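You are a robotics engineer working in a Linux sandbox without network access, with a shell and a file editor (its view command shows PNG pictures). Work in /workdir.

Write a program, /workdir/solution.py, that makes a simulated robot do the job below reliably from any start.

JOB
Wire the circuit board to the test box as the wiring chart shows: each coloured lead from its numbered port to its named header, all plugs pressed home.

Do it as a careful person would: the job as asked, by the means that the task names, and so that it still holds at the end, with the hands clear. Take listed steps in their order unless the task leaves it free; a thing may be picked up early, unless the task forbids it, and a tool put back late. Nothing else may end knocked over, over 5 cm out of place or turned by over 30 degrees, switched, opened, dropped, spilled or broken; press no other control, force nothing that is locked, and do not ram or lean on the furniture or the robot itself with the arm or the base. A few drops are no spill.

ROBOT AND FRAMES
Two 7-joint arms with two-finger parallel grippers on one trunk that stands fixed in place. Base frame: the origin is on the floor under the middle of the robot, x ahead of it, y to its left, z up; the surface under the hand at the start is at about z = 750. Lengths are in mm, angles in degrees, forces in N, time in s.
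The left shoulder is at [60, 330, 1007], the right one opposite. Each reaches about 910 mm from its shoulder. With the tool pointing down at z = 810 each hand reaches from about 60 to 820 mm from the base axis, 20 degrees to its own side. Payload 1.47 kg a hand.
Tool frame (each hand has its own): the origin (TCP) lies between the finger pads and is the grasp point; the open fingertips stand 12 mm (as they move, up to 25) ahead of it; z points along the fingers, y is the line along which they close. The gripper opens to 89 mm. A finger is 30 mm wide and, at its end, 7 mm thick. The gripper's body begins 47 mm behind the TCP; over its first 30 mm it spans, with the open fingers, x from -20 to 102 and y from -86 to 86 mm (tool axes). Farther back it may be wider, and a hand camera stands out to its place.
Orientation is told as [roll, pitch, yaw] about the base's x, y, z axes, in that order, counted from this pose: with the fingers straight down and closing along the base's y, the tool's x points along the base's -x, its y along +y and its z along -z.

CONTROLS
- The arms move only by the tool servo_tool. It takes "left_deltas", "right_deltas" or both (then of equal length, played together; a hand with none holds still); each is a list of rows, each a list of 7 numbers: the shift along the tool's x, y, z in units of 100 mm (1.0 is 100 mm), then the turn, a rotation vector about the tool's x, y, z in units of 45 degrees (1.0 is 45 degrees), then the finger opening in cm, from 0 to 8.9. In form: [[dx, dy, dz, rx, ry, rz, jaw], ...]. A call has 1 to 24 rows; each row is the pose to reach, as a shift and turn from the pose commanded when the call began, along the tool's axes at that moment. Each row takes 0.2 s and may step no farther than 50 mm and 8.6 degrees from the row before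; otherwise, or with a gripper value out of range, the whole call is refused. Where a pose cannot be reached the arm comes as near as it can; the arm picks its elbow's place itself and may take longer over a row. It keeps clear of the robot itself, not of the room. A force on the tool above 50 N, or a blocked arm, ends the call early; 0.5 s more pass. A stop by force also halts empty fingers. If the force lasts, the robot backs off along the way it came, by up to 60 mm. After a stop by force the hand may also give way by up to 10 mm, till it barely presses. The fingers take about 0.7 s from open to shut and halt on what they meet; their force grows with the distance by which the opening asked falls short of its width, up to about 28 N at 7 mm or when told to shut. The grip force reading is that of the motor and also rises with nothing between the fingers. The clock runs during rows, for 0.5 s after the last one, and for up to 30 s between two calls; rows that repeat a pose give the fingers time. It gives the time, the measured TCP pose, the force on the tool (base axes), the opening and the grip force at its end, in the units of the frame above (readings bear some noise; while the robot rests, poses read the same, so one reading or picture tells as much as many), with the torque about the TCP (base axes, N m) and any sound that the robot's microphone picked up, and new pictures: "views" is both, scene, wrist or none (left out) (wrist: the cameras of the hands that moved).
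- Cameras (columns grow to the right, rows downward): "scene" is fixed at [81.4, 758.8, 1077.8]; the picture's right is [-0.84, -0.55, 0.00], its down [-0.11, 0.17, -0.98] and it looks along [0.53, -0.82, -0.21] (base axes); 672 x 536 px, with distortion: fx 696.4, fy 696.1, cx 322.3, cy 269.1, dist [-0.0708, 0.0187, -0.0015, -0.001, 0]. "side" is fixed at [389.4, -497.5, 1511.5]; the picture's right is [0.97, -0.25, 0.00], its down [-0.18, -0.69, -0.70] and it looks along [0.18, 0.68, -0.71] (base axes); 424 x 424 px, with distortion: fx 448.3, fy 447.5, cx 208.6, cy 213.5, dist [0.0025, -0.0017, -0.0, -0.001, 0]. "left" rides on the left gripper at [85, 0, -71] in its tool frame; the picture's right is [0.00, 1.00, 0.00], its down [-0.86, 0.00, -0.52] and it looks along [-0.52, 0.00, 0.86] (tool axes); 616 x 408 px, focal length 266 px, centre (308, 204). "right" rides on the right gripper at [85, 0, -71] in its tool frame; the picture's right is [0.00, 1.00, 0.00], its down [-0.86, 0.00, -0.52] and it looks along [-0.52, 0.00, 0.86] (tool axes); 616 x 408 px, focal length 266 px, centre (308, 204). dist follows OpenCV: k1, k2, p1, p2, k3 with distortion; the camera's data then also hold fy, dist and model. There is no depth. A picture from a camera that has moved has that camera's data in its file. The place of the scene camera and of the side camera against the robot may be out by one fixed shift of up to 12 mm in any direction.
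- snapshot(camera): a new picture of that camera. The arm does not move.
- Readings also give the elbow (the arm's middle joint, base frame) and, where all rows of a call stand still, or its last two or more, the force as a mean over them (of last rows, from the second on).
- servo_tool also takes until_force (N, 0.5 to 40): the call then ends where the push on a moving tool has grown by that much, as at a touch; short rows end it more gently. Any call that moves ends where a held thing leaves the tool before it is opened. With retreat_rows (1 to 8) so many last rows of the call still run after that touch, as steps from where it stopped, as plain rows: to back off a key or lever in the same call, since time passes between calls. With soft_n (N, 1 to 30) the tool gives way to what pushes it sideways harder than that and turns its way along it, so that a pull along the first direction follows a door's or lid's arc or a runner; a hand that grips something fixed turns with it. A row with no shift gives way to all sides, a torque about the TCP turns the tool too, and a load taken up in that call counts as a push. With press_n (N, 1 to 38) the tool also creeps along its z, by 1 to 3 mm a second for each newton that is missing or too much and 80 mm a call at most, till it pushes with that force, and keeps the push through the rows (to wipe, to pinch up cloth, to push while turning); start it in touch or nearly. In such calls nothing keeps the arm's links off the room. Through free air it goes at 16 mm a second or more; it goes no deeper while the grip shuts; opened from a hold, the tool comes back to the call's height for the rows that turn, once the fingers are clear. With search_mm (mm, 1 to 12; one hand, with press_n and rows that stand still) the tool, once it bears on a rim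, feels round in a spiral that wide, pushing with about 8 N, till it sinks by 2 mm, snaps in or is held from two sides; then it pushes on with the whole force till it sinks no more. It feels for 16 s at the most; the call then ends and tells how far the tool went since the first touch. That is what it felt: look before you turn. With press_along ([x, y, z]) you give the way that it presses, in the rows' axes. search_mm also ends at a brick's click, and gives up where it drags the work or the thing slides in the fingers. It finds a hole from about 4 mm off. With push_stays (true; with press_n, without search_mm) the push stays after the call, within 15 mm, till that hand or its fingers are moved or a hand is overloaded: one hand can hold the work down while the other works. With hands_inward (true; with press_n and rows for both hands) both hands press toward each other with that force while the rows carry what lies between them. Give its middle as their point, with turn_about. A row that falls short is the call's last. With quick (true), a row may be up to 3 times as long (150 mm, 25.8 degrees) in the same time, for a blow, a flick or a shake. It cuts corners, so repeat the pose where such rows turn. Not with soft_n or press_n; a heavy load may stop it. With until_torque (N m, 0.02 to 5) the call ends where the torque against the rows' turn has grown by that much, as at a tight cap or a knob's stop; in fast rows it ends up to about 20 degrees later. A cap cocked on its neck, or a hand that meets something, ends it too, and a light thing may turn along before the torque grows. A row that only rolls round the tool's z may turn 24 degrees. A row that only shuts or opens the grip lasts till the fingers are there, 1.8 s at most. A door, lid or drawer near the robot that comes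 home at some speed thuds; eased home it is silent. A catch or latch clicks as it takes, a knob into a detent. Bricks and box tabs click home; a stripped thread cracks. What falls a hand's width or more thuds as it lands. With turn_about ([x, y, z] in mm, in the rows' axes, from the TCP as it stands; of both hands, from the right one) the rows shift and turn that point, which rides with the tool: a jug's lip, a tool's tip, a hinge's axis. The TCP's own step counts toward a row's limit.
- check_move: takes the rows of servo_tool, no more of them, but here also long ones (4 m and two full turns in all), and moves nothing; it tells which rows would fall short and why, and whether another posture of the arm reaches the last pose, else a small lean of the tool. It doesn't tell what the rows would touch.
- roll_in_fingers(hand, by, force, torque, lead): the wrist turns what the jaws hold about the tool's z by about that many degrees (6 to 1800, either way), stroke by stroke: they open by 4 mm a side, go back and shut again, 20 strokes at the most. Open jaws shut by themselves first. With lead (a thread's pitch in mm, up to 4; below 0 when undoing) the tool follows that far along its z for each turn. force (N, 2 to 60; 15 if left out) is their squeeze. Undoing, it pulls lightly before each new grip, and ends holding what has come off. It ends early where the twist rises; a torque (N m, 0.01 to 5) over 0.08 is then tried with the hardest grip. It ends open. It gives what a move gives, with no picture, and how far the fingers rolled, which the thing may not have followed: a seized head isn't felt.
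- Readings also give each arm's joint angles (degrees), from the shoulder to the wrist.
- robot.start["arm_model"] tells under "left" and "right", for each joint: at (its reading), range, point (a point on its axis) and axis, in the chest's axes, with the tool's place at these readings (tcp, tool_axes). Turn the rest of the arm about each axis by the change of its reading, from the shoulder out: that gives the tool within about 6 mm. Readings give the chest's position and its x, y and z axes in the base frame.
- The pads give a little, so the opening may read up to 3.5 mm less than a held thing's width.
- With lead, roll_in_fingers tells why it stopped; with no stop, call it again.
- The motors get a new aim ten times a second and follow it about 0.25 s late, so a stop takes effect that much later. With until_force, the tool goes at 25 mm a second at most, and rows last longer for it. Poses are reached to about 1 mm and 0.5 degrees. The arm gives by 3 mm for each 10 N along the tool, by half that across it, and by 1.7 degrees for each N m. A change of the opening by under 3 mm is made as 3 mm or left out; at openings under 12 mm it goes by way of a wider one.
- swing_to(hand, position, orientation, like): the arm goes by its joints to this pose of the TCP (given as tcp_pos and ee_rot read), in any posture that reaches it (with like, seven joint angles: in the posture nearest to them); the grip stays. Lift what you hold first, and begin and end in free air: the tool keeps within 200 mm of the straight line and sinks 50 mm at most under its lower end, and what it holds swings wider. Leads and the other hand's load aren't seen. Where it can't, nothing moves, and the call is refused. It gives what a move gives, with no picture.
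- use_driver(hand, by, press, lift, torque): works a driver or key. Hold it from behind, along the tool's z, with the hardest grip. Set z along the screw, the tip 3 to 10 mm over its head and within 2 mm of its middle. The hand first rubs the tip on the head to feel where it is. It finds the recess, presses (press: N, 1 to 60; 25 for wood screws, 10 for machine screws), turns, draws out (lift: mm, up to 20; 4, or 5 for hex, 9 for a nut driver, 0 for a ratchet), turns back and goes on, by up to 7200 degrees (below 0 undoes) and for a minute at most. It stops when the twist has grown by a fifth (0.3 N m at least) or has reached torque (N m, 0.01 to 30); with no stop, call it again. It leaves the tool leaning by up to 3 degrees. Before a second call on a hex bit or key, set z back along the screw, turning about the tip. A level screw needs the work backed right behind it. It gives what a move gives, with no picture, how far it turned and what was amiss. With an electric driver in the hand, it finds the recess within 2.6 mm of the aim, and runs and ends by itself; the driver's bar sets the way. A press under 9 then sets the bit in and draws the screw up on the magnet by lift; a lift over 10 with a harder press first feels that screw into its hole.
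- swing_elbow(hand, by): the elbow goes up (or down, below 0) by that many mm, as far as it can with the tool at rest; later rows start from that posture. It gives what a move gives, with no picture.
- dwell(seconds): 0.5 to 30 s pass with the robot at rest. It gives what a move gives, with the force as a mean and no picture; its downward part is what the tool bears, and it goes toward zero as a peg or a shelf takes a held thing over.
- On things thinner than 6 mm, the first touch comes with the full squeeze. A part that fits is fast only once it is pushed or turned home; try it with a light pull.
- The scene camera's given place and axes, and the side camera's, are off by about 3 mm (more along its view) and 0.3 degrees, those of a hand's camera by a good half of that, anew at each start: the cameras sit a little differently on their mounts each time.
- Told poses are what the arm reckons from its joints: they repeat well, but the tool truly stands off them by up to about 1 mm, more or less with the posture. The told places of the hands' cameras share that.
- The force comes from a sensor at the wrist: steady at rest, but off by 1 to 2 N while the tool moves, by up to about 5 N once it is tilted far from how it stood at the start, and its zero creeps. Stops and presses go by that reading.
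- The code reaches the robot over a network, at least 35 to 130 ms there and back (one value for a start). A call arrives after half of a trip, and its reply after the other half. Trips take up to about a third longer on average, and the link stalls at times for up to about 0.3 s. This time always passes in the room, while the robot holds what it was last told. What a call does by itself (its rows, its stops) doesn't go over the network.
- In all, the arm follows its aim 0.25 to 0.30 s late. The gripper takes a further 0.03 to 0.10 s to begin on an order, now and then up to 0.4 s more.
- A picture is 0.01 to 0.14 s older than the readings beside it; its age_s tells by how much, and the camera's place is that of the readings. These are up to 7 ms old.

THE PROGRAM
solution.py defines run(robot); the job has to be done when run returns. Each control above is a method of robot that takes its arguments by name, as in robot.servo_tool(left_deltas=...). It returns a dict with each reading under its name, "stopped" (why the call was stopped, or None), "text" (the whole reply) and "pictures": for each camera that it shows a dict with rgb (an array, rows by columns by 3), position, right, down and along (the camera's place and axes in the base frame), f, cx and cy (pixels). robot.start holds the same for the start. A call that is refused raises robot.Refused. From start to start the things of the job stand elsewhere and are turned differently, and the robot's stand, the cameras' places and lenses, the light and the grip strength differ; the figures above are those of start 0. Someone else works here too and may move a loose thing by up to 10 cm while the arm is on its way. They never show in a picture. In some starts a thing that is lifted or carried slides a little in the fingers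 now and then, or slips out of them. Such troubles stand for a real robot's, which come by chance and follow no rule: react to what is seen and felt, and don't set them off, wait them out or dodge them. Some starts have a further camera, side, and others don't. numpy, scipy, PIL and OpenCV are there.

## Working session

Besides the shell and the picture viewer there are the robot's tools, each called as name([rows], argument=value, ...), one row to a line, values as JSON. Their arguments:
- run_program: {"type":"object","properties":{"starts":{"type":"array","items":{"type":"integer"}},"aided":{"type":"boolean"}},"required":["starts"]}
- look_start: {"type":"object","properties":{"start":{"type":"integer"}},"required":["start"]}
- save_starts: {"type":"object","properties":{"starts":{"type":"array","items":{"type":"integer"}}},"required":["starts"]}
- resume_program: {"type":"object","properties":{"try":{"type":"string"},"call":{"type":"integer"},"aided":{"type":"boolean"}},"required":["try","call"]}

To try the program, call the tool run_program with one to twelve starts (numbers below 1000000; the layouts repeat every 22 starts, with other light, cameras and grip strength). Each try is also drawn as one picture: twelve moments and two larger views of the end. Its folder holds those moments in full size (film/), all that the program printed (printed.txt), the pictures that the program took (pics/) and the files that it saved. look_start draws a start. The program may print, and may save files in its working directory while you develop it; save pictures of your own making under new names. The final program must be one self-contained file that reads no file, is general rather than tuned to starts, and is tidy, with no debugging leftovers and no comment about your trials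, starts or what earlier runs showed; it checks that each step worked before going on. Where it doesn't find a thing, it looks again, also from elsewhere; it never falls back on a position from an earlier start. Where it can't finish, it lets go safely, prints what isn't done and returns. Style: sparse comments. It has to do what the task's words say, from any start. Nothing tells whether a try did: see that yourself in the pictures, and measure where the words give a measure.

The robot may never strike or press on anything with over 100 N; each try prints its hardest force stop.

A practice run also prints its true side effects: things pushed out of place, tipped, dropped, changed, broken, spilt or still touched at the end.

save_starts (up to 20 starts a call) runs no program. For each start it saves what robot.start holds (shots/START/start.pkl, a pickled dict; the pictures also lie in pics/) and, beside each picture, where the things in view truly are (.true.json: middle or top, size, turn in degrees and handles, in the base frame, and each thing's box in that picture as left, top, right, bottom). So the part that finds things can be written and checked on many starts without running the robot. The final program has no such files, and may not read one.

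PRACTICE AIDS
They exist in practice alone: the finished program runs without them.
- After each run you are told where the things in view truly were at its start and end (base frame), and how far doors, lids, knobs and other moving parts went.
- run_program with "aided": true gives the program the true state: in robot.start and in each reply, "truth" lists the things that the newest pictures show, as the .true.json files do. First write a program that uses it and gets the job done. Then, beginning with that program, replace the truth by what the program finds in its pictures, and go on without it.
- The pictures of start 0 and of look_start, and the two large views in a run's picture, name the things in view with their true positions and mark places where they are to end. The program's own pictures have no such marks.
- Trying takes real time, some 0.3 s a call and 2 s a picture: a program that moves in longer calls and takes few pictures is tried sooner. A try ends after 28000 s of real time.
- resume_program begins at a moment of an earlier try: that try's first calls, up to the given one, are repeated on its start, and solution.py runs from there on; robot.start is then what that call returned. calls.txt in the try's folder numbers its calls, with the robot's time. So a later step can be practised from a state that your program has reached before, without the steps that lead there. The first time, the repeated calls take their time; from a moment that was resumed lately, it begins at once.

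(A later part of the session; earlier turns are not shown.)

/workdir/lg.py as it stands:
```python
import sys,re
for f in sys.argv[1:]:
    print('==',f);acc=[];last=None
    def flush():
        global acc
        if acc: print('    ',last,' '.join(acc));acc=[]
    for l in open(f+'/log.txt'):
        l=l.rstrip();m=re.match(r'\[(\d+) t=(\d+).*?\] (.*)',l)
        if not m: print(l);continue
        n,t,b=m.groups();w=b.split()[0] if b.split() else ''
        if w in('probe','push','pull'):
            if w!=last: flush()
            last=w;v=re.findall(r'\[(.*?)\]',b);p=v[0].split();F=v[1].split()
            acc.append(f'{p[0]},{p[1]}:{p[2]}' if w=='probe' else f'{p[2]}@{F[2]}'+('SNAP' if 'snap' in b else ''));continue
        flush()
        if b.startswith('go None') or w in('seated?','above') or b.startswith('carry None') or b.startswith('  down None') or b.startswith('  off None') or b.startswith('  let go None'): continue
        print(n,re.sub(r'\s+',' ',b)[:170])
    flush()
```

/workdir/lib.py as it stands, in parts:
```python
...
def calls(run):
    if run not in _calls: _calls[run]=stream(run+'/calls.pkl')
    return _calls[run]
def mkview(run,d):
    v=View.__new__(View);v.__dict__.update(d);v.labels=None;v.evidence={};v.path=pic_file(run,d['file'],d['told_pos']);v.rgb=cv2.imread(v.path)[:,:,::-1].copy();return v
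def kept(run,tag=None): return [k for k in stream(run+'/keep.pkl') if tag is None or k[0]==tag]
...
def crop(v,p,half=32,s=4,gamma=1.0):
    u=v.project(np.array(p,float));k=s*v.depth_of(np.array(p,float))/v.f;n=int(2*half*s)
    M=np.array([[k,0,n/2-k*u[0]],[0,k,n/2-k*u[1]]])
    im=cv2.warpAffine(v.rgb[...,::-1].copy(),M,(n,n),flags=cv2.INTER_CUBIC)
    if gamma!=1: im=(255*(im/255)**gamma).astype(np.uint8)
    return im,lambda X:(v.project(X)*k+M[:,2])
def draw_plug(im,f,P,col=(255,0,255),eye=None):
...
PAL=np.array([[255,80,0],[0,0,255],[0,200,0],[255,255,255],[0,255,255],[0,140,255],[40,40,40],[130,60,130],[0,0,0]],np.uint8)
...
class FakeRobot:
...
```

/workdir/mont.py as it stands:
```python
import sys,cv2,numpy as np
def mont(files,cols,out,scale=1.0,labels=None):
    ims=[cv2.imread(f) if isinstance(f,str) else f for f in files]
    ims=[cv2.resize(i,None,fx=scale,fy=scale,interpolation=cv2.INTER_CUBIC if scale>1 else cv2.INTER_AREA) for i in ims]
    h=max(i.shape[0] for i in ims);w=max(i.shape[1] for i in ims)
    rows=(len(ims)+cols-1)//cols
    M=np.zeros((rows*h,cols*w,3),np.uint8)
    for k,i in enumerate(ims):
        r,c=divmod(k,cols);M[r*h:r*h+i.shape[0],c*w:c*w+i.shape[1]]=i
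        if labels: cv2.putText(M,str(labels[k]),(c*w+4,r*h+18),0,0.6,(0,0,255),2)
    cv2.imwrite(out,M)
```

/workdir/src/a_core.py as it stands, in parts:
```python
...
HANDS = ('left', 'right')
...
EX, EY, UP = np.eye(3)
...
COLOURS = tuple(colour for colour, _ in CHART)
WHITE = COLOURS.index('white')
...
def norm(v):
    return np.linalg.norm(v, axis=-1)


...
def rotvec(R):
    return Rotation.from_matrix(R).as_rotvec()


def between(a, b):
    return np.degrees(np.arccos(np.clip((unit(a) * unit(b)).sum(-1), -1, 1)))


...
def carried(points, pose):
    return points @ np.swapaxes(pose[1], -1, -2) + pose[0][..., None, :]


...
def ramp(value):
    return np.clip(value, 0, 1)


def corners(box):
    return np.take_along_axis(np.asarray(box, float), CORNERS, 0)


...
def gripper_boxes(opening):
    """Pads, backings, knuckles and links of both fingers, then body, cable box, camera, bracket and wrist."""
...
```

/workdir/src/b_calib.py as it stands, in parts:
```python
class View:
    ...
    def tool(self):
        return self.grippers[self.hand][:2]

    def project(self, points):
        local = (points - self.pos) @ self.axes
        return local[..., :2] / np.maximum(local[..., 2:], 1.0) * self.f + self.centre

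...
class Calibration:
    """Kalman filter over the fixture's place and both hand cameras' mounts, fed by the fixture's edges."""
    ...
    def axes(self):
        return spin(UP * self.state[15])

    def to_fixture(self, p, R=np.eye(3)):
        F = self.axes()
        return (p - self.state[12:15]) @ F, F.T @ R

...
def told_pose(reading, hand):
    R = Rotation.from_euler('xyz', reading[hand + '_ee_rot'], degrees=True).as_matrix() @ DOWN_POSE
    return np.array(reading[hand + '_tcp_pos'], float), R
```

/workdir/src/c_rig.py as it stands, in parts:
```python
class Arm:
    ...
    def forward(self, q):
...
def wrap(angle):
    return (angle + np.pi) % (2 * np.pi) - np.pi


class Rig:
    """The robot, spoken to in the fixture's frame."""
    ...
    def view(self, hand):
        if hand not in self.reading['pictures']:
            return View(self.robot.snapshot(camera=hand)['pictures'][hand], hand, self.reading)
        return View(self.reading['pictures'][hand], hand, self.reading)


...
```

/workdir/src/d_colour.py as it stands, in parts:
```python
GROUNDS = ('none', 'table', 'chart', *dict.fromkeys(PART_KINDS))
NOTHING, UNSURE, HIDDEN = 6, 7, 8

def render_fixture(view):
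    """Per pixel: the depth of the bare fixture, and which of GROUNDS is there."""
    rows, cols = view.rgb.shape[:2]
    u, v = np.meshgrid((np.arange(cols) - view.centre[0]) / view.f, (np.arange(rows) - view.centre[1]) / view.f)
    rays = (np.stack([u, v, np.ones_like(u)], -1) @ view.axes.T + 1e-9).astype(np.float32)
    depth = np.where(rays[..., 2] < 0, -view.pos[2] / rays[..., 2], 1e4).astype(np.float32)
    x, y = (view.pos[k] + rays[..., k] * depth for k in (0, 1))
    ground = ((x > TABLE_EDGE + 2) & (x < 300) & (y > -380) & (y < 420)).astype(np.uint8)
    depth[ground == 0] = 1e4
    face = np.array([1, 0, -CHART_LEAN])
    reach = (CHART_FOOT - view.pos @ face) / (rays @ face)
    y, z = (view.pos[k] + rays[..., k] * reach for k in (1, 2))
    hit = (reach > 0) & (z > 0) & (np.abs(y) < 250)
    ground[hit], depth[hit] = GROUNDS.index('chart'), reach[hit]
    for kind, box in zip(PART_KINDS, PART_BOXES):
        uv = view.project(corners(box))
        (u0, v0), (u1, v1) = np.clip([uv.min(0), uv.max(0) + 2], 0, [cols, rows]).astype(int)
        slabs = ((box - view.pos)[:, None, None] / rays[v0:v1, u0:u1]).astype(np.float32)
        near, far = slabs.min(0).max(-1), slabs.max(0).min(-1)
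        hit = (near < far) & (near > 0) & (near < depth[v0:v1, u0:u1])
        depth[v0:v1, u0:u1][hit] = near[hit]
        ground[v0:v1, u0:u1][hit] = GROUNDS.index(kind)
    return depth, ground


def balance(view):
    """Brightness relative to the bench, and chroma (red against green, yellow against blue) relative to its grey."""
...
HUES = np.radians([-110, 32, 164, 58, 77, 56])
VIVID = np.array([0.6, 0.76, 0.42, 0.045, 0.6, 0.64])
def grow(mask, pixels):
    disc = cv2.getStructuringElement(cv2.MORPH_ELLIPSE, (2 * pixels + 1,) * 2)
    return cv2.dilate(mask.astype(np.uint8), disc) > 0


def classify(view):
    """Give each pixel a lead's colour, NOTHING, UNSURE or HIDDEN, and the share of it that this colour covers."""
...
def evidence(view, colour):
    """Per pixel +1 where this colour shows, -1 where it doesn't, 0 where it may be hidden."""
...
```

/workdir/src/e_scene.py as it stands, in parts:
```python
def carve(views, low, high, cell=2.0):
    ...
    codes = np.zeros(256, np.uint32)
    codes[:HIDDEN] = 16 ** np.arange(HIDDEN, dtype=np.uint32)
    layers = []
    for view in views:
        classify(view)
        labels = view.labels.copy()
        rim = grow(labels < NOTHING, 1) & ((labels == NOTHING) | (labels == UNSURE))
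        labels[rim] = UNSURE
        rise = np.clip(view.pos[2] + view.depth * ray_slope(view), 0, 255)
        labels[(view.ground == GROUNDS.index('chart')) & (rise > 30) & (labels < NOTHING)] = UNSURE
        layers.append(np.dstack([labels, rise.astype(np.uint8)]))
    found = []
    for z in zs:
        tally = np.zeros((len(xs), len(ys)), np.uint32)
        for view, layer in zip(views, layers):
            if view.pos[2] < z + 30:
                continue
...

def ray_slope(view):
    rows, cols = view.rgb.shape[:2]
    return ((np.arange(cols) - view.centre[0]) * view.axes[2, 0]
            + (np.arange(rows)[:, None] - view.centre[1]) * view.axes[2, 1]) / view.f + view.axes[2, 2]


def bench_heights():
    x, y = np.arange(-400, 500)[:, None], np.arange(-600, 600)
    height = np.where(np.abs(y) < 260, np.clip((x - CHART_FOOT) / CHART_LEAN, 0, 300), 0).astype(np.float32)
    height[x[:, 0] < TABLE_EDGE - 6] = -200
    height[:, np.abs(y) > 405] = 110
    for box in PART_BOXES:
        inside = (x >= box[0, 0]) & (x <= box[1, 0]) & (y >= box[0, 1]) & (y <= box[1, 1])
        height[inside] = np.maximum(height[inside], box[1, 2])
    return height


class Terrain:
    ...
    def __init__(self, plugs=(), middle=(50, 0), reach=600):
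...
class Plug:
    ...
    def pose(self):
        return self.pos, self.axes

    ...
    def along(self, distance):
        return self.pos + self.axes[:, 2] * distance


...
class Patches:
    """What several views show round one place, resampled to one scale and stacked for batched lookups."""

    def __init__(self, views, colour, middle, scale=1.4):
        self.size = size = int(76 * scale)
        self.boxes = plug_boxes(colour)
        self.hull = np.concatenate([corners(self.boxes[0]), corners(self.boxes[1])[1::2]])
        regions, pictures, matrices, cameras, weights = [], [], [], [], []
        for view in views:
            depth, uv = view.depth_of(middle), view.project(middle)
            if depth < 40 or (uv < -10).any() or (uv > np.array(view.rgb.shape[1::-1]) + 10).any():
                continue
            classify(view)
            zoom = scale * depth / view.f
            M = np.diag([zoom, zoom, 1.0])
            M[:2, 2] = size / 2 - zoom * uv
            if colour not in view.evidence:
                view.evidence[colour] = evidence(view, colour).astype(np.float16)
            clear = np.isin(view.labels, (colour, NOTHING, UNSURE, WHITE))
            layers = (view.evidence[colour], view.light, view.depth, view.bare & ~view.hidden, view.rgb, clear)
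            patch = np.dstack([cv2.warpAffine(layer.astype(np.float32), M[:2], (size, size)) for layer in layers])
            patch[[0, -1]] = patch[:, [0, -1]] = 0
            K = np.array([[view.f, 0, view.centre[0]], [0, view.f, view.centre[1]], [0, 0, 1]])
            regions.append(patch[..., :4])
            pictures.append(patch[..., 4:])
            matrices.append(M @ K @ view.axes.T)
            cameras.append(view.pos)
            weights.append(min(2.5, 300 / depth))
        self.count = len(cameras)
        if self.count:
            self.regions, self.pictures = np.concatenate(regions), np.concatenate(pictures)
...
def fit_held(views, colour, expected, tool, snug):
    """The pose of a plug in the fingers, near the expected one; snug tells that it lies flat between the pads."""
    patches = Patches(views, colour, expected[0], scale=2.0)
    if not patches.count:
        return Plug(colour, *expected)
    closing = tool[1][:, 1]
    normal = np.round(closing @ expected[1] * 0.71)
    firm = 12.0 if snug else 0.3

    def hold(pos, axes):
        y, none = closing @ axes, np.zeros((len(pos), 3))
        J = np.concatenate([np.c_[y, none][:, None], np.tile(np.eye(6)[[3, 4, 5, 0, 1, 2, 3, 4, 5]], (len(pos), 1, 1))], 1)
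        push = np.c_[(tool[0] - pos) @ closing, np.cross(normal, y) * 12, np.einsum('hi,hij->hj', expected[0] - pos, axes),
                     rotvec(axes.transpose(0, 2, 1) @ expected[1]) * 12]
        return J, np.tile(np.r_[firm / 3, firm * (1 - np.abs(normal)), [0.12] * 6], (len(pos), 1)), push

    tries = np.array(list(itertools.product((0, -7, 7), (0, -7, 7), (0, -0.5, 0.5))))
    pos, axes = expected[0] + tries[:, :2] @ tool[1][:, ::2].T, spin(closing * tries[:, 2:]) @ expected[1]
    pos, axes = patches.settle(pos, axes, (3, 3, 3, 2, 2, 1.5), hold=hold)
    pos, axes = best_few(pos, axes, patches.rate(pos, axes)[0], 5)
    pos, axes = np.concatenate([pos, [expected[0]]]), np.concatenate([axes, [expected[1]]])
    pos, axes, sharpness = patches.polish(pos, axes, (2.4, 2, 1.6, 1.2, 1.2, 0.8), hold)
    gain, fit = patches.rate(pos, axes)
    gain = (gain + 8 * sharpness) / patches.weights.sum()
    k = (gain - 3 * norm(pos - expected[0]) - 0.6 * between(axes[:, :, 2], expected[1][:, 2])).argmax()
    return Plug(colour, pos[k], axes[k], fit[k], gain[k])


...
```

```bash
cd /workdir; python lg.py runs/010_start13 runs/010_start18
```

```text
== runs/010_start13
6 survey [0.7 0.8 0.8 0.8 0.8 0.8 0.8 0.9] [2, 2, 2, 2, 2, 2] []
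6 PICK 0.8 l yellow [-31.7 73. 34.5] direct w12 o25 a130 r-51 f15 ang0 tilt2
7  near 0.75 arm [-0. 0.6 -0.1] fit 0.78 0.93 [-0. 0.1 -0. ] [-0.2 0.1 0.5]
10  shut 12.4 [12.] [-0.2 -0. 0.2] None
11 seat left CPU 0.0 tool [[0.0, -1.0, 0.0], [0.0, 0.0, -1.0]]
13  held [0.8 0.7] True fit 0.85 345.86 [-0.1 -0.1 -0.7] [ 0.1 -0.7 -0.3]
13  arm [-0.1 0.4 0. ] area [152.3] angle [0.8]
     probe -0.3,-0.5:7.3 0.3,0.1:7.9 -0.2,0.3:7.7 2.1,-0.2:8. -0.9,0.6:8.8 2.5,-0.:8.3 -2.8,-0.2:8.4 -0.4,-0.:7.4 -0.,-0.8:7.4 -0.7,0.8:7.9 -0.6,-1.5:8.1 -0.6,2.5:8.3 0.1,-2.7:8.2
55  enter [-0.3 -0.5 6.8] F [0.7 0. 0.7] w 12.0 stopped in r []
56  search [-0.5 0.6 3.5] F [-3. -3.6 5.8] w 12.0 None ['the left tool went since the first touch: [0.4, 0.8, -3.2]']
     push 3.5@7.3 3.5@8.8 3.5@10.3 3.4@13.5 3.4@15.1 3.4@16.6 -0.4@12.5SNAP
70 survey [0.7 0.8 0.8 0.8 0.8 0.8 0.9 0.8] [2, 2, 2, 2, 2, 2] ['CPU']
70 PICK 3.0 l blue [-120.9 180.3 6.1] pass w16 o24 a84 r14 f-22 ang90 tilt1
71  near 0.79 arm [-0.2 0.5 0.1] fit 0.66 0.69 [ 0.1 -0. -0. ] [ 0. -0. 0.4]
74  shut 16.1 [16.] [0.1 0.2 0.2] None
75 handover 3.86 [-100. 50. 150.] [-0. 0.6 -0.8] entry [30. 0. -3.] area [132.] [10.] [16.]
78  held [0.7 0.9] True fit 0.51 218.22 [-0.6 0.3 -0.2] [-0. -2.2 -0.6]
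80  in None [-0.5 0.5 0.2] [132.]
81  took 16.1 [16.] [0.3 0.4 0.2] None
84 seat right FAN 0.89 tool [[0.0, 0.98, 0.17], [0.0, 0.17, -0.98]]
85 carry stopped in row 6 (right hand): the force on the tool changed by as much as was asked; the commanded pose now lies on the row's line, as far along as the tool got [-
85 SETBACK the plug could not be carried: stopped in row 6 (right hand): the force on the tool changed by as much as was asked; the commanded pose now lies on the row's line
94 survey [0.7 0.8 0.7 0.8 0.8 0.8 0.8 0.8] [2, 2, 2, 2, 2, 2] ['CPU']
94 PICK 4.8 l red [-100.1 -20.1 23.1] pass w12 o25 a79 r13 f-23 ang80 tilt9
95  near 0.67 arm [-0.3 0.3 0. ] fit 0.59 0.82 [ 0.1 -0.1 0.1] [-0.1 0.1 -0.4]
98  shut 12.0 [12.] [-0. 0.4 0.4] None
99 handover 2.76 [-50. -50. 150.] [-0. 0.6 -0.8] entry [30. 0. -3.] area [300.6] [10.] [12.]
101  held [0.7 0.8] True fit 0.65 207.28 [-0.7 -0.3 -0.4] [-0. 0.6 -0.1]
103  in None [ 0. -0. -1.1] [337.1]
104  took 18.0 [12.] [-4. 0.1 1.5] None
104 SETBACK the taking hand missed the plug
106  let go stopped in row 1 (left hand): the force on the tool changed by as much as was asked; the commanded pose now lies on the row's line, as far along as the tool got [
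113 survey [0.7 0.8 0.8 0.8 0.8 0.8 0.9 0.8] [2, 2, 2, 2, 2, 2] ['CPU']
113 PICK 2.2 l red [-60.8 -96. 32. ] direct w12 o25 a208 r-47 f8 ang10 tilt28
114  near 0.65 arm [-0.4 0.1 -0.3] fit 0.74 0.92 [-0. 0.2 0.1] [ 0. 0.3 -0.3]
117  shut 12.0 [12.] [0.2 0.3 0.2] None
118 seat left POWER 0.11 tool [[0.0, -0.98, 0.17], [0.0, -0.17, -0.98]]
121  held [0.7 0.8] True fit 0.8 310.27 [-0.2 -0.4 1.5] [ 0.1 -1.6 -0.5]
121  arm [-0.2 0.2 -0.2] area [169.1] angle [11.6]
     probe -0.4,-0.3:9.3 0.7,0.:9.2 -1.3,0.5:9.2 1.3,0.1:9.4 -2.,0.5:8.9 2.5,-0.5:6.7 -3.1,-0.7:6.7 0.8,-0.2:6. 0.4,-0.8:6.5 0.3,1.3:5.7 0.3,-2.:6.5 0.8,2.1:5.7 0.2,-2.1:6.7
163  enter [0.4 0.3 5.9] F [-0.7 0.2 0.7] w 12.0 stopped in r []
     push 5.8@2.3 5.4@3.3 5.@4.8 4.9@6.9 4.9@8.4 4.9@9.9 4.8@11.4 4.8@12.9 4.7@15.9 4.6@17.1 4.4@18.8 1.8@16.8 1.8@18.9 1.4@13. -1.8@15.7SNAP
     pull -1.8@14.3 -1.8@9.9 -1.8@6.9 -1.8@3.8 -1.8@0.8 -1.7@-3.8 -1.5@-8.7 0.9@-9.1 5.9@2.2
188  press [-0.3 0.4 -2.5] F [-10.1 8. 25.8] w 12.0 None ['heard: snap']
195 survey [0.7 0.8 0.8 0.8 0.7 0.8 0.8 0.8] [2, 2, 2, 2, 2, 2] ['POWER', 'CPU']
195 end 389 MB
== runs/010_start18
6 survey [0.8 0.8 0.8 0.8 0.8 0.8 0.9 0.9] [2, 2, 2, 2, 2, 2] []
6 PICK 0.9 l orange [ 5.8 -87.2 34.5] direct w12 o25 a152 r-48 f12 ang0 tilt2
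7  near 0.73 arm [ 0.5 -0.1 0.4] fit 0.73 0.92 [-0. 0. 0.] [-0.6 -0.2 -0.9]
10  shut 12.5 [12.] [0. 0.1 0.2] None
11 seat left PANEL 0.0 tool [[1.0, 0.0, 0.0], [0.0, 0.0, -1.0]]
13  held [0.6 0.7] True fit 0.66 177.44 [ 1.9 -0.7 0.1] [-0.4 -2.6 -0. ]
13  arm [ 0.6 -0.1 0.6] area [168.7] angle [2.6]
     probe -0.6,-0.2:8.3 -0.2,-0.3:8.7 -0.2,0.:7.3 2.,0.:8.1 -0.1,0.2:7.3 2.7,-0.4:8.2 -2.8,0.3:8.4 -0.4,0.7:7.2 0.,-1.2:7.7 -0.3,2.6:8.1 0.1,-1.4:7.7 -0.3,2.2:8. 0.3,-2.1:7.8
55  enter [0.2 0. 7.2] F [0.3 0.2 0.9] w 12.2 stopped in r []
56  search [-0.4 -0.3 3.9] F [-4.8 -3.1 7.8] w 12.2 None ['the left tool went since the first touch: [0.1, 0.5, -2.4]']
     push 3.8@9.3 3.8@11.4 3.8@12.4 3.5@15.3 -0.3@11.1SNAP
68 survey [0.8 0.8 0.8 0.8 0.8 0.8 0.9 0.9] [2, 2, 2, 2, 2, 2] ['PANEL']
68 PICK 5.3 r red [ -45.6 -110.6 16. ] pass w24 o32 a87 r12 f-23 ang80 tilt3
69  near 0.7 arm [-0.6 -0.4 -0.2] fit 0.77 0.87 [-0.1 0. -0.1] [-0.1 0.2 0.1]
72  shut 24.0 [24.] [ 0.6 -0. -0.2] None
73 handover 4.23 [ 0. 0. 150.] [-0. -0.6 -0.8] entry [30. 0. -3.] area [132.] [10.] [24.]
75  held [0.8 0.8] True fit 0.74 462.6 [-0.3 0.6 0.2] [-0.1 2.2 -0.4]
77  in None [-0.4 -0.9 -0.9] [132.]
78  took 24.0 [24.] [ 2. -0.1 -0.4] None
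81 seat left port 2 1.62 tool [[0.98, 0.0, 0.17], [0.17, 0.0, -0.98]]
83  held [0.7 0.6] True fit 0.77 304.49 [ 0.9 -0. -0.1] [-0.2 -0.6 0.3]
83  arm [0.3 0. 0.4] area [133.7] angle [10.6]
     probe -0.2,-0.3:7.6 0.5,-0.3:7.4 -0.5,-0.7:8.5 1.9,-0.4:8.7 -1.2,-0.1:8.7 2.3,-0.2:8.5 -2.3,-0.:8.2 -0.3,1.2:8.3 -1.1,-0.7:8.3 -0.3,1.7:8.5 -0.2,-2.3:8.4 0.1,2.5:8.4 -0.2,-2.5:8.5
125  enter [-0.4 0.1 7.4] F [ 0.6 -0.2 0.3] w 24.0 stopped in r []
126  search [-2.8 -0.1 4.1] F [ 1.4 -0. 0.8] w 24.0 stopped in row 2 (left hand): it sank and bears again, or is held from two sides; the commanded pose is now the measured o
     push 4.1@2.2 4.1@2.8 4.1@6.1 4.1@6.7 4.1@8.6 4.1@9.2 4.1@11.2 4.@13.1 4.@14.9 3.8@15.4 3.6@16.7 3.5@17.8 3.3@18.7 2.9@19.8 2.7@20.8 2.5@21.8
     pull 2.4@19.5 2.4@17.1 2.4@14.4 2.3@11.9 2.3@9.4 2.3@6.7 2.3@4.3 2.3@1.6 2.3@-0.2 2.3@-0.3 2.4@-0.2 2.6@-1.3 2.8@-3.1 12.5@-0.2
157  press [-6. -0. 1.8] F [-7.9 2.7 24.4] w 24.0 None []
164 survey [0.8 0.8 0.9 0.9 0.8 0.8 0.9 0.9] [2, 2, 2, 2, 2, 2] ['PANEL']
164 PICK 5.3 l yellow [ 68.6 -17.2 34.5] pass w24 o32 a186 r15 f7 ang0 tilt2
165  near 0.69 arm [0.7 0.4 0.5] fit 0.83 0.95 [ 0. -0. 0.] [-0.1 0. 0.3]
168  shut 24.0 [24.] [ 0.1 -0. -0.1] None
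169 SETBACK the other hand cannot take the plug
178 survey [0.8 0.8 0.8 0.8 0.8 0.8 0.9 0.9] [2, 2, 2, 2, 2, 2] ['PANEL']
178 PICK 9.1 l orange [ 9.3 63.5 30.4] pass w12 o25 a84 r11 f-22 ang80 tilt16
179  near 0.69 arm [1.4 0.3 0.7] fit 0.71 0.9 [-0. -0.1 0.1] [0.1 0.3 0.3]
182  shut 12.2 [12.] [ 0.3 0.2 -0.4] None
183 handover 8.19 [ 50. 0. 150.] [ 0. 0.4 -0.9] entry [30. 0. -3.] area [148.2] [30.] [12.]
186  held [0.8 0.9] True fit 0.57 157.15 [-0.9 -0.8 -1.2] [ 0. -2.9 0.3]
188  in None [-0.2 0.6 -1.5] [176.]
189  took 13.1 [12.] [-0.2 -0.1 0.2] None
191  off stopped in row 1 (left hand): the force on the tool changed by as much as was asked; the commanded pose now lies on the row's line, as far along as the tool got 12.2
192 seat right port 6 5.11 tool [[0.0, 0.87, 0.5], [0.0, 0.5, -0.87]]
194  held [0.9 0.7] True fit -0.38 -4.09 [1.1 0.1 1.9] [-0.1 4.2 -0. ]
194  arm [ 0.1 0.9 -0.1] area [142.9] angle [25.8]
     probe 0.1,-0.1:8.3
200  enter [-0.3 0.1 8.6] F [ 1.2 -0. 0.9] w 12.2 stopped in r []
201  search [ 1.3 -3.8 4.3] F [-2.4 1.3 11.3] w 12.2 None ['the right tool went since the first touch: [-1.4, -3.7, -4.1]']
     push 4.2@12.3 4.@13.5 3.7@14.7 3.6@15.7 3.6@16.9 3.4@19.3 3.4@20.6 3.4@22. 3.3@23.1 3.2@24.3 3.2@25.6 3.1@28. 3.1@28.9 3.@30.2 3.@31.3 3.@32.5
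224 survey [0.8 0.7 0.8 0.8 0.9 0.8 0.9 0.9] [2, 2, 1, 2, 2, 1] ['PANEL']
224 end 401 MB
```

```bash
cd /workdir; export OMP_NUM_THREADS=1 OPENBLAS_NUM_THREADS=1
cat >> lib.py <<'E'
def R_(run): return glob.glob(f'/workdir/runs/{run}')[0] if not os.path.isdir(run) else run
def rn(a):
    n,s=a.split('.');return f'/workdir/runs/{int(n):03d}_start{s}'
def item(run,tag,n): return [k[2] for k in kept(run,tag) if k[1]<=n][-1]
def true_plug(run,n,colour,near,state):
    c=Calibration();c.state=state
    T=[t for k,_,_,r in calls(run) if k==n for t in r.get('truth',[]) if t['name']==COLOURS[colour]+' plug']
    T=[(c.to_fixture(np.array(t['centre'],float))[0],t) for t in T]
    return min(T,key=lambda t:norm(t[0]-near)) if T else None
E
cat > hv.py <<'E'
from lib import *
out=[];lab=[]
for a in sys.argv[1:]:
    r,n=a.split(':');run=rn(r);d=item(run,'held',int(n));V=[mkview(run,v) for v in d['views']];P=Plug(**d['plug'])
    T=true_plug(run,int(n),P.colour,P.pos,item(run,'scene',int(n))['state'])
    if T: print(a,'true-fit',T[0]-P.along(.5),'true-exp',T[0]-d['expected'][0]-d['expected'][1][:,2]*.5,T[1].get('tilt'),between(P.axes[:,2],-UP).round(1))
    for v in V:
        classify(v);im,f=crop(v,P.pos,36,3.4);draw_plug(im,f,Plug(P.colour,*d['expected']),(255,255,0),eye=v.pos);out.append(draw_plug(im,f,P,eye=v.pos))
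        w=copy.copy(v);w.rgb=PAL[v.labels][...,::-1];out.append(crop(w,P.pos,36,3.4)[0]);lab+=[a,'']
mont(out,4,'v/a.png',labels=lab)
E
python hv.py 10.3:178 10.9:81 10.18:194 10.6:87 10.0:77 10.3:85
```

```text
10.3:178 true-fit [-166.4   116.42  -56.45] true-exp [-166.77  116.41  -56.65] 97 2.2
10.9:81 true-fit [129.7   15.48 -34.36] true-exp [129.54  15.51 -33.77] 1 2.1
10.18:194 true-fit [-252.43   99.57  -79.82] true-exp [-252.38  101.51  -80.88] 101 4.1
10.6:87 true-fit [ 59.91 -26.52 -33.75] true-exp [ 64.38 -26.58 -33.12] 1 44.0
10.0:77 true-fit [ 0.24  4.52 -0.24] true-exp [ 0.67 -0.74 -0.5 ] 2 33.2
10.3:85 true-fit [-66.72 -39.75 -83.11] true-exp [-70.13 -39.74 -80.87] 86 20.4
```

View /workdir/v/a.png

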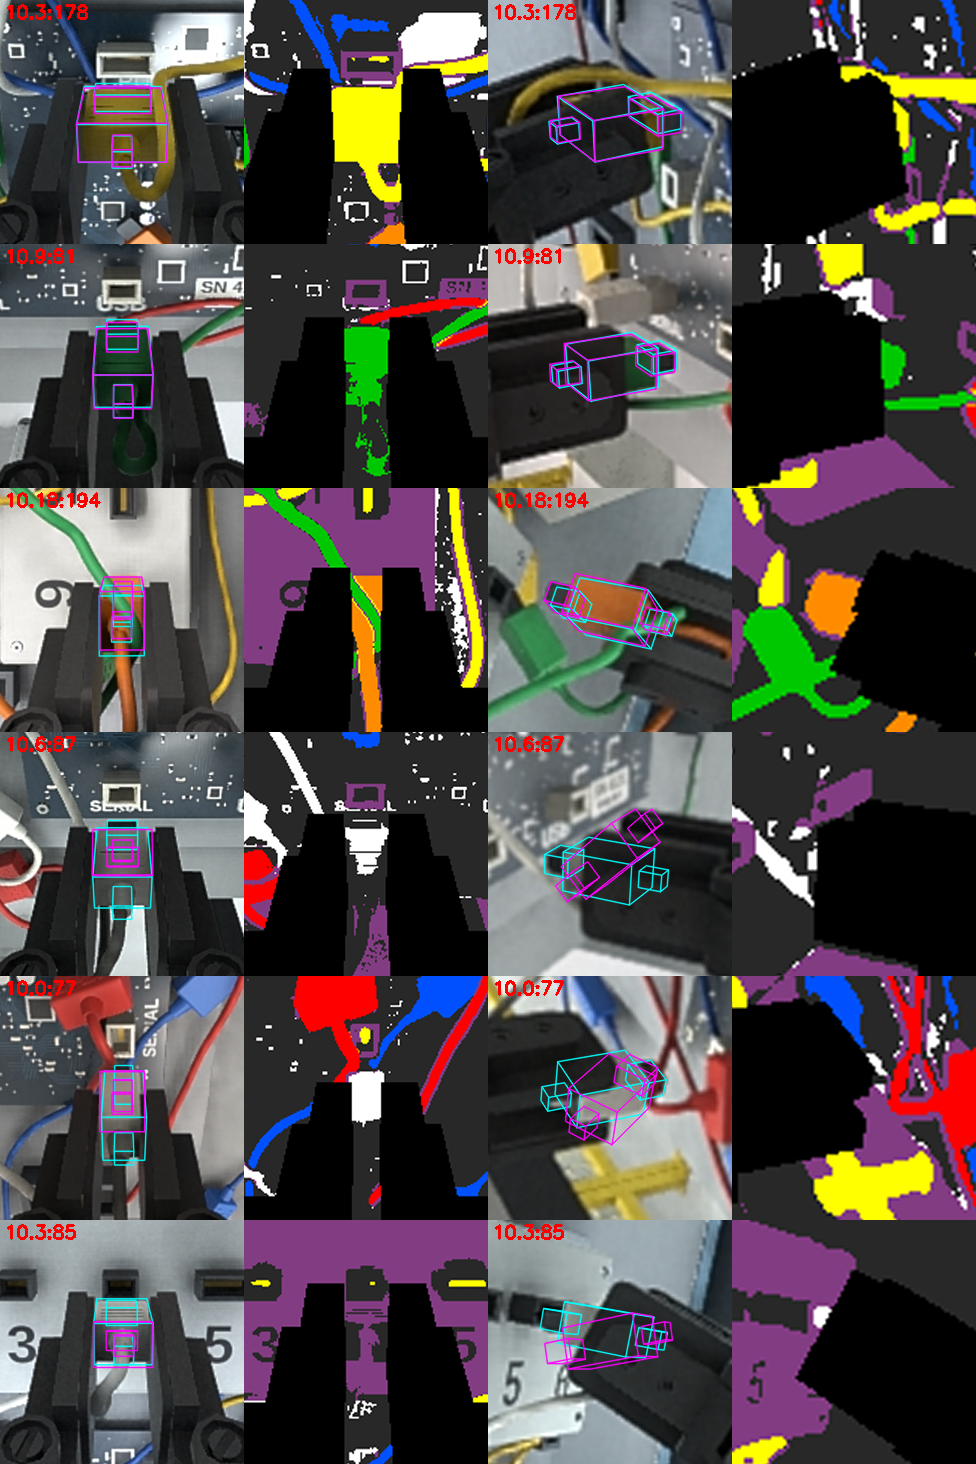

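```bash
cd /workdir; export OMP_NUM_THREADS=1 OPENBLAS_NUM_THREADS=1
cat > t12.py <<'E'
from lib import *
from scipy.optimize import nnls
rows=[]
for run in sorted(glob.glob('runs/010_*')):
    C=calls(run);rig=Rig(FakeRobot(C[0][3]));seq=[]
    for a,b in zip(C,C[1:]):
        kw=b[2];h=[x for x in HANDS if x+'_deltas' in kw]
        ok=len(kw)==1 and len(h)==1 and len(kw[h[0]+'_deltas'])==2 and abs(norm(np.array(kw[h[0]+'_deltas'][0][:3]))-0.012)<1e-4
        if ok:
            h=h[0];p0,R0=told_pose(a[3],h);p1,R1=told_pose(b[3],h)
            seq.append((h,R0@np.array(kw[h+'_deltas'][0][:3])*100,p1-p0,np.array(a[3][h+'_ft_force']),np.array(b[3][h+'_ft_force']),np.array(b[3][h+'_ft_torque'])-a[3][h+'_ft_torque'],np.radians(b[3][h+'_joint angles']),rotvec(R1@R0.T)))
        elif seq:
            s=[x for x in seq if norm(x[2])<0.5]
            if len(s)>=3:
                h=s[0][0];tcp,tool,pts,ax=rig.arms[h].forward(s[0][6][None]);J=np.cross(ax[0],tcp[0]-pts[0])
                rows.append((run[-7:],h,sum(x[1]-x[2] for x in s),sum(x[4]-x[3] for x in s),sum(x[5] for x in s),J,ax[0],sum(x[7] for x in s)))
            seq=[]
A=[];B=[]
for r,h,d,F,T,J,ax,dr in rows:
    tau=J@F+ax@T*1000
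    A.append((J*tau[:,None]).T);B.append(-d)
c,res=nnls(np.concatenate(A),np.concatenate(B));print(1/c/1000,res)
for (r,h,d,F,T,J,ax,dr),a in zip(rows,A): print(r,h,-d,a@c,'F',F,'T',T,np.degrees(dr))
print(C[50][3]['text'])
E
python t12.py; grep -n 'carry stopped' -A1 runs/010_start13/log.txt | cut -c1-400
```

```text
[1519.61  466.11  719.       inf     inf  259.11    0.01] 16.683089714830274
_start0 left [-0.1  0.1  5.9] [ 1.09 -0.51  5.52] F [-5.7  2.1 10. ] T [0.08 0.12 0.03] [-0.  -0.1 -0. ]
_start0 left [-0.13  1.66 13.26] [ 0.17 -2.32  5.8 ] F [-12.    5.1  31.8] T [-0.52  0.14 -0.06] [-1.   -0.39 -0.3 ]
_start0 left [-0.46 -0.51 10.29] [ 2.38 -0.8   8.92] F [-7.8  5.6 16.6] T [0.24 0.18 0.07] [ 0.26 -0.2   0.05]
_start0 left [ 1.09 -0.26 16.8 ] [ 3.28 -0.22 15.35] F [-9.4  5.1 19.8] T [0.21 0.3  0.  ] [ 0.2  -0.4   0.05]
start13 left [0.04 0.06 7.1 ] [ 1.45 -0.19  6.55] F [-4.8  3.  10.8] T [ 0.05  0.2  -0.02] [ 0.  -0.  -0.1]
start13 left [ 0.84  0.28 12.9 ] [ 0.47 -2.48  7.71] F [-8.5  3.9 13.3] T [-0.27  0.17 -0.03] [-0.4   0.2  -0.24]
start18 left [0.26 0.08 4.4 ] [ 1.04 -0.55  4.  ] F [-1.7  1.7  7.5] T [0.05 0.12 0.01] [-0.  -0.1 -0. ]
start18 left [ 0.77  0.04 15.8 ] [ 3.85 -0.46 16.38] F [-8.1  2.5 18.6] T [0.08 0.23 0.01] [-0.2  -0.6  -0.03]
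start18 right [ 1.29 -0.11 17.89] [ 3.1   1.43 20.18] F [-9.1 -5.4 21.2] T [-0.11  0.48  0.02] [ 0.1  -0.18  0.01]
_start3 left [ 0.18 -0.1   3.4 ] [ 0.43 -0.23  2.43] F [-1.2  1.6  5.4] T [ 0.04  0.12 -0.01] [-0.   0.1 -0. ]
_start3 right [-0.05  0.92 17.4 ] [ 4.    3.1  21.55] F [-4.5 -5.  21.3] T [-0.13 -0.19 -0.06] [ 0.23 -1.2  -0.3 ]
_start3 left [-0.38 -0.13 11.09] [ 1.31 -1.46  9.24] F [-9.9  3.5 19.7] T [ 0.16  0.21 -0.15] [-0.1  -0.1  -0.03]
_start6 right [ 0.08 -0.68  8.3 ] [2.06 0.82 7.98] F [-6.1 -3.7 12.3] T [0.14 0.26 0.14] [0.5  0.1  0.21]
_start6 right [ 0.12  0.64 17.6 ] [ 4.11  2.1  12.46] F [-13.   -8.7  31.1] T [-0.25 -0.28 -0.2 ] [ 0.48 -1.11 -0.5 ]
_start9 left [ 1.71 -0.39 13.6 ] [ 2.24 -1.61  8.23] F [-9.2  5.5 26. ] T [0.18 0.18 0.03] [-0.2  -0.1   0.19]
t: 83.3
left_tcp_pos: [493.5, 78.7, 818.1]
left_ee_rot: [-0.2, 10.9, -179.7]
left_ft_force: [0.0, 0.2, -0.2]
left_ft_torque: [-0.03, 0.01, -0.01]
left_gripper_width: 16.0
left_gripper_force: 28.1
left_joint angles: [58.1, 15.5, -26.4, 129.7, 1.5, 27.3, 32.1]
left_elbow: [145.1, 237.0, 1277.0]
right_tcp_pos: [506.3, -71.1, 882.5]
right_ee_rot: [-60.2, -0.2, 179.9]
right_ft_force: [0.1, 0.1, 0.3]
right_ft_torque: [-0.03, 0.01, 0.0]
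right_gripper_width: 0.0
right_gripper_force: 23.2
right_joint angles: [12.4, 15.4, -2.2, 126.7, 78.3, 61.3, -46.0]
right_elbow: [186.0, -304.1, 1275.1]
left joints allow a turn about the tool's z of: [220.0, -180.0]
chest position: [0.2, 0.1, 1007.0]
chest axes: [[1.0, 0.0, 0.0], [0.0, 1.0, 0.0], [0.0, 0.0, 1.0]]
65:[85 t=193 r=360 c=25] carry stopped in row 6 (right hand): the force on the tool changed by as much as was asked; the commanded pose now lies on the row's line, as far along as the tool got [-0.8 -1.7 27.2] [-0.3  0.2 -0.1] 6.5 [ 54.  42. -24.  79.  29.  59. -68.]
66-[85 t=193 r=360 c=25] SETBACK the plug could not be carried: stopped in row 6 (right hand): the force on the tool changed by as much as was asked; the commanded pose now lies on the row's line, as far along as the tool got/workdir/t12.py:22: RuntimeWarning: divide by zero encountered in divide
  c,res=nnls(np.concatenate(A),np.concatenate(B));print(1/c/1000,res)
```

```bash
cd /workdir; export OMP_NUM_THREADS=1 OPENBLAS_NUM_THREADS=1
python - <<'E'
s=open('src/d_colour.py').read()
s=s.replace('''def render_fixture(view):
    """Per pixel: the depth of the bare fixture, and which of GROUNDS is there."""
    rows, cols = view.rgb.shape[:2]
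    u, v = np.meshgrid((np.arange(cols) - view.centre[0]) / view.f, (np.arange(rows) - view.centre[1]) / view.f)
    rays = (np.stack([u, v, np.ones_like(u)], -1) @ view.axes.T + 1e-9).astype(np.float32)
''','''def pixel_rays(view):
    rows, cols = view.rgb.shape[:2]
    u, v = np.meshgrid((np.arange(cols) - view.centre[0]) / view.f, (np.arange(rows) - view.centre[1]) / view.f)
    return np.stack([u, v, np.ones_like(u)], -1).astype(np.float32) @ view.axes.T.astype(np.float32)


def draw_box(view, rays, depth, box, pose=(np.zeros(3), np.eye(3))):
    """Put a box into a depth picture; gives the part of the picture that it may touch and where it shows there."""
    uv = view.project(carried(corners(box), pose))
    (u0, v0), (u1, v1) = np.clip([uv.min(0), uv.max(0) + 2], 0, depth.shape[::-1]).astype(int)
    window = np.s_[v0:v1, u0:u1]
    slabs = np.float32(box - (view.pos - pose[0]) @ pose[1])[:, None, None] / (rays[window] @ np.float32(pose[1]) + 1e-9)
    near, far = slabs.min(0).max(-1), slabs.max(0).min(-1)
    hit = (near < far) & (near > 0) & (near < depth[window])
    depth[window][hit] = near[hit]
    return window, hit


def render_fixture(view):
    """Per pixel: the depth of the bare fixture, and which of GROUNDS is there."""
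    rays = pixel_rays(view) + np.float32(1e-9)
''')
a=s.index("        uv = view.project(corners(box))");b=s.index("    return depth, ground")
s=s[:a]+'''        window, hit = draw_box(view, rays, depth, box)
        ground[window][hit] = GROUNDS.index(kind)
'''+s[b:]
s+='''

def lying_layers(view, colour):
    """Evidence, brightness, depth, bareness, the picture, and where edges may be taken."""
    if colour not in view.evidence:
        view.evidence[colour] = evidence(view, colour).astype(np.float16)
    clear = np.isin(view.labels, (colour, NOTHING, UNSURE, WHITE))
    return view.evidence[colour], view.light, view.depth, view.bare & ~view.hidden, view.rgb, clear


def held_layers(holder, view, colour):
    """The same for a plug in the shade of the fingers, which hide it only where they stand before it."""
    p, R, opening = view.grippers[holder]
    rays, depth = pixel_rays(view), view.depth.copy()
    for box in gripper_boxes(opening)[:8]:
        draw_box(view, rays, depth, box + [[-0.5, -0.1, -0.5], [0.5, 0.1, 0.5]], (p, R))
    fingers = depth < view.depth
    hidden = view.hidden & ~grow(fingers, 6)
    light, chroma = balance(view)
    vivid = norm(chroma) * (light + 0.25) / (light + 0.08)
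    matches = np.abs(wrap(np.arctan2(chroma[..., 1], chroma[..., 0]) - HUES[colour])) < (0.25 if colour % 4 == 1 else 0.4)
    bare = vivid < 0.36
    if colour == WHITE:
        dark = fingers | np.isin(view.ground, [GROUNDS.index(kind) for kind in ('board', 'port', 'holder', 'sink')])
        value = np.clip((light - 0.36) * 6, -1, np.where(dark, 1, 0.15)) - ramp((vivid - 0.14) * 12) * 2
        value = np.where(bare, np.maximum(value, -1), -0.15)
    else:
        value = np.where(matches, np.clip(vivid / VIVID[colour] * 2.5 - 1.3, -1, 1), np.where(bare, -1, -0.15))
    rims = grow(fingers, 1) & grow(~fingers, 1)
    clear = (bare | matches) & ~rims & ~hidden
    return value * ~hidden, light, depth + 3 * ~fingers - 2.5, bare & ~hidden, view.rgb, clear
'''
open('src/d_colour.py','w').write(s)
s=open('src/e_scene.py').read()
s=s.replace("def __init__(self, views, colour, middle, scale=1.4):","def __init__(self, views, colour, middle, scale=1.4, layers=lying_layers):")
a=s.index("            if colour not in view.evidence:");b=s.index("            patch[[0, -1]] = patch")
s=s[:a]+'''            patch = np.dstack([cv2.warpAffine(layer.astype(np.float32), M[:2], (size, size))
                               for layer in layers(view, colour)])
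'''+s[b:]
s=s.replace("patches = Patches(views, colour, expected[0], scale=2.0)","patches = Patches(views, colour, expected[0], 2.0, functools.partial(held_layers, views[0].hand))")
a=s.index("def ray_slope(view):");b=s.index("def bench_heights")
s=s[:a]+s[b:]
s=s.replace("view.depth * ray_slope(view)","view.depth * pixel_rays(view)[..., 2]")
open('src/e_scene.py','w').write(s)
E
cat > hv.py <<'E'
from lib import *
out=[];lab=[]
for a in sys.argv[1:]:
    r,n=a.split(':');run=rn(r);d=item(run,'held',int(n));V=[mkview(run,v) for v in d['views']];P=Plug(**d['plug'])
    P=fit_held(V,P.colour,d['expected'],V[0].tool,d['snug'])
    print(a,round(P.fit,2),round(P.gain),(P.pos-d['expected'][0])@V[0].tool[1],np.degrees(rotvec(P.axes@d['expected'][1].T))@V[0].tool[1])
    for v in V:
        classify(v);im,f=crop(v,P.pos,30,4,0.7);draw_plug(im,f,Plug(P.colour,*d['expected']),(255,255,0),eye=v.pos);out.append(draw_plug(im,f,P,eye=v.pos))
        L=held_layers(V[0].hand,v,P.colour)
        w=copy.copy(v);w.rgb=np.dstack([L[0]*127+128,L[0]*127+128,L[5]*128+(L[0]*60+60)]).astype(np.uint8);out.append(crop(w,P.pos,30,4)[0]);lab+=[a,'']
mont(out,4,'v/a.png',labels=lab)
E
python hv.py 10.3:178 10.9:81 10.18:194 10.6:87 10.0:77 10.3:85
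```

```text
10.3:178 -0.57 -29 [-0.41  0.01  0.08] [ 0.02 -2.46 -0.03]
10.9:81 -0.63 -24 [-0.06 -0.05 -0.55] [ 0.07 -2.37 -0.04]
10.18:194 -0.51 -22 [1.16 0.07 1.83] [-0.13  4.8  -0.08]
10.6:87 -0.79 -146 [ 0.63  0.06 -4.06] [ -0.17 -34.94   0.03]
10.0:77 0.64 182 [-0.39 -0.22  0.42] [-0.13  2.46  0.  ]
10.3:85 -0.8 -149 [ 3.07 -0.02  0.43] [ -0.13 -16.69   0.09]
```

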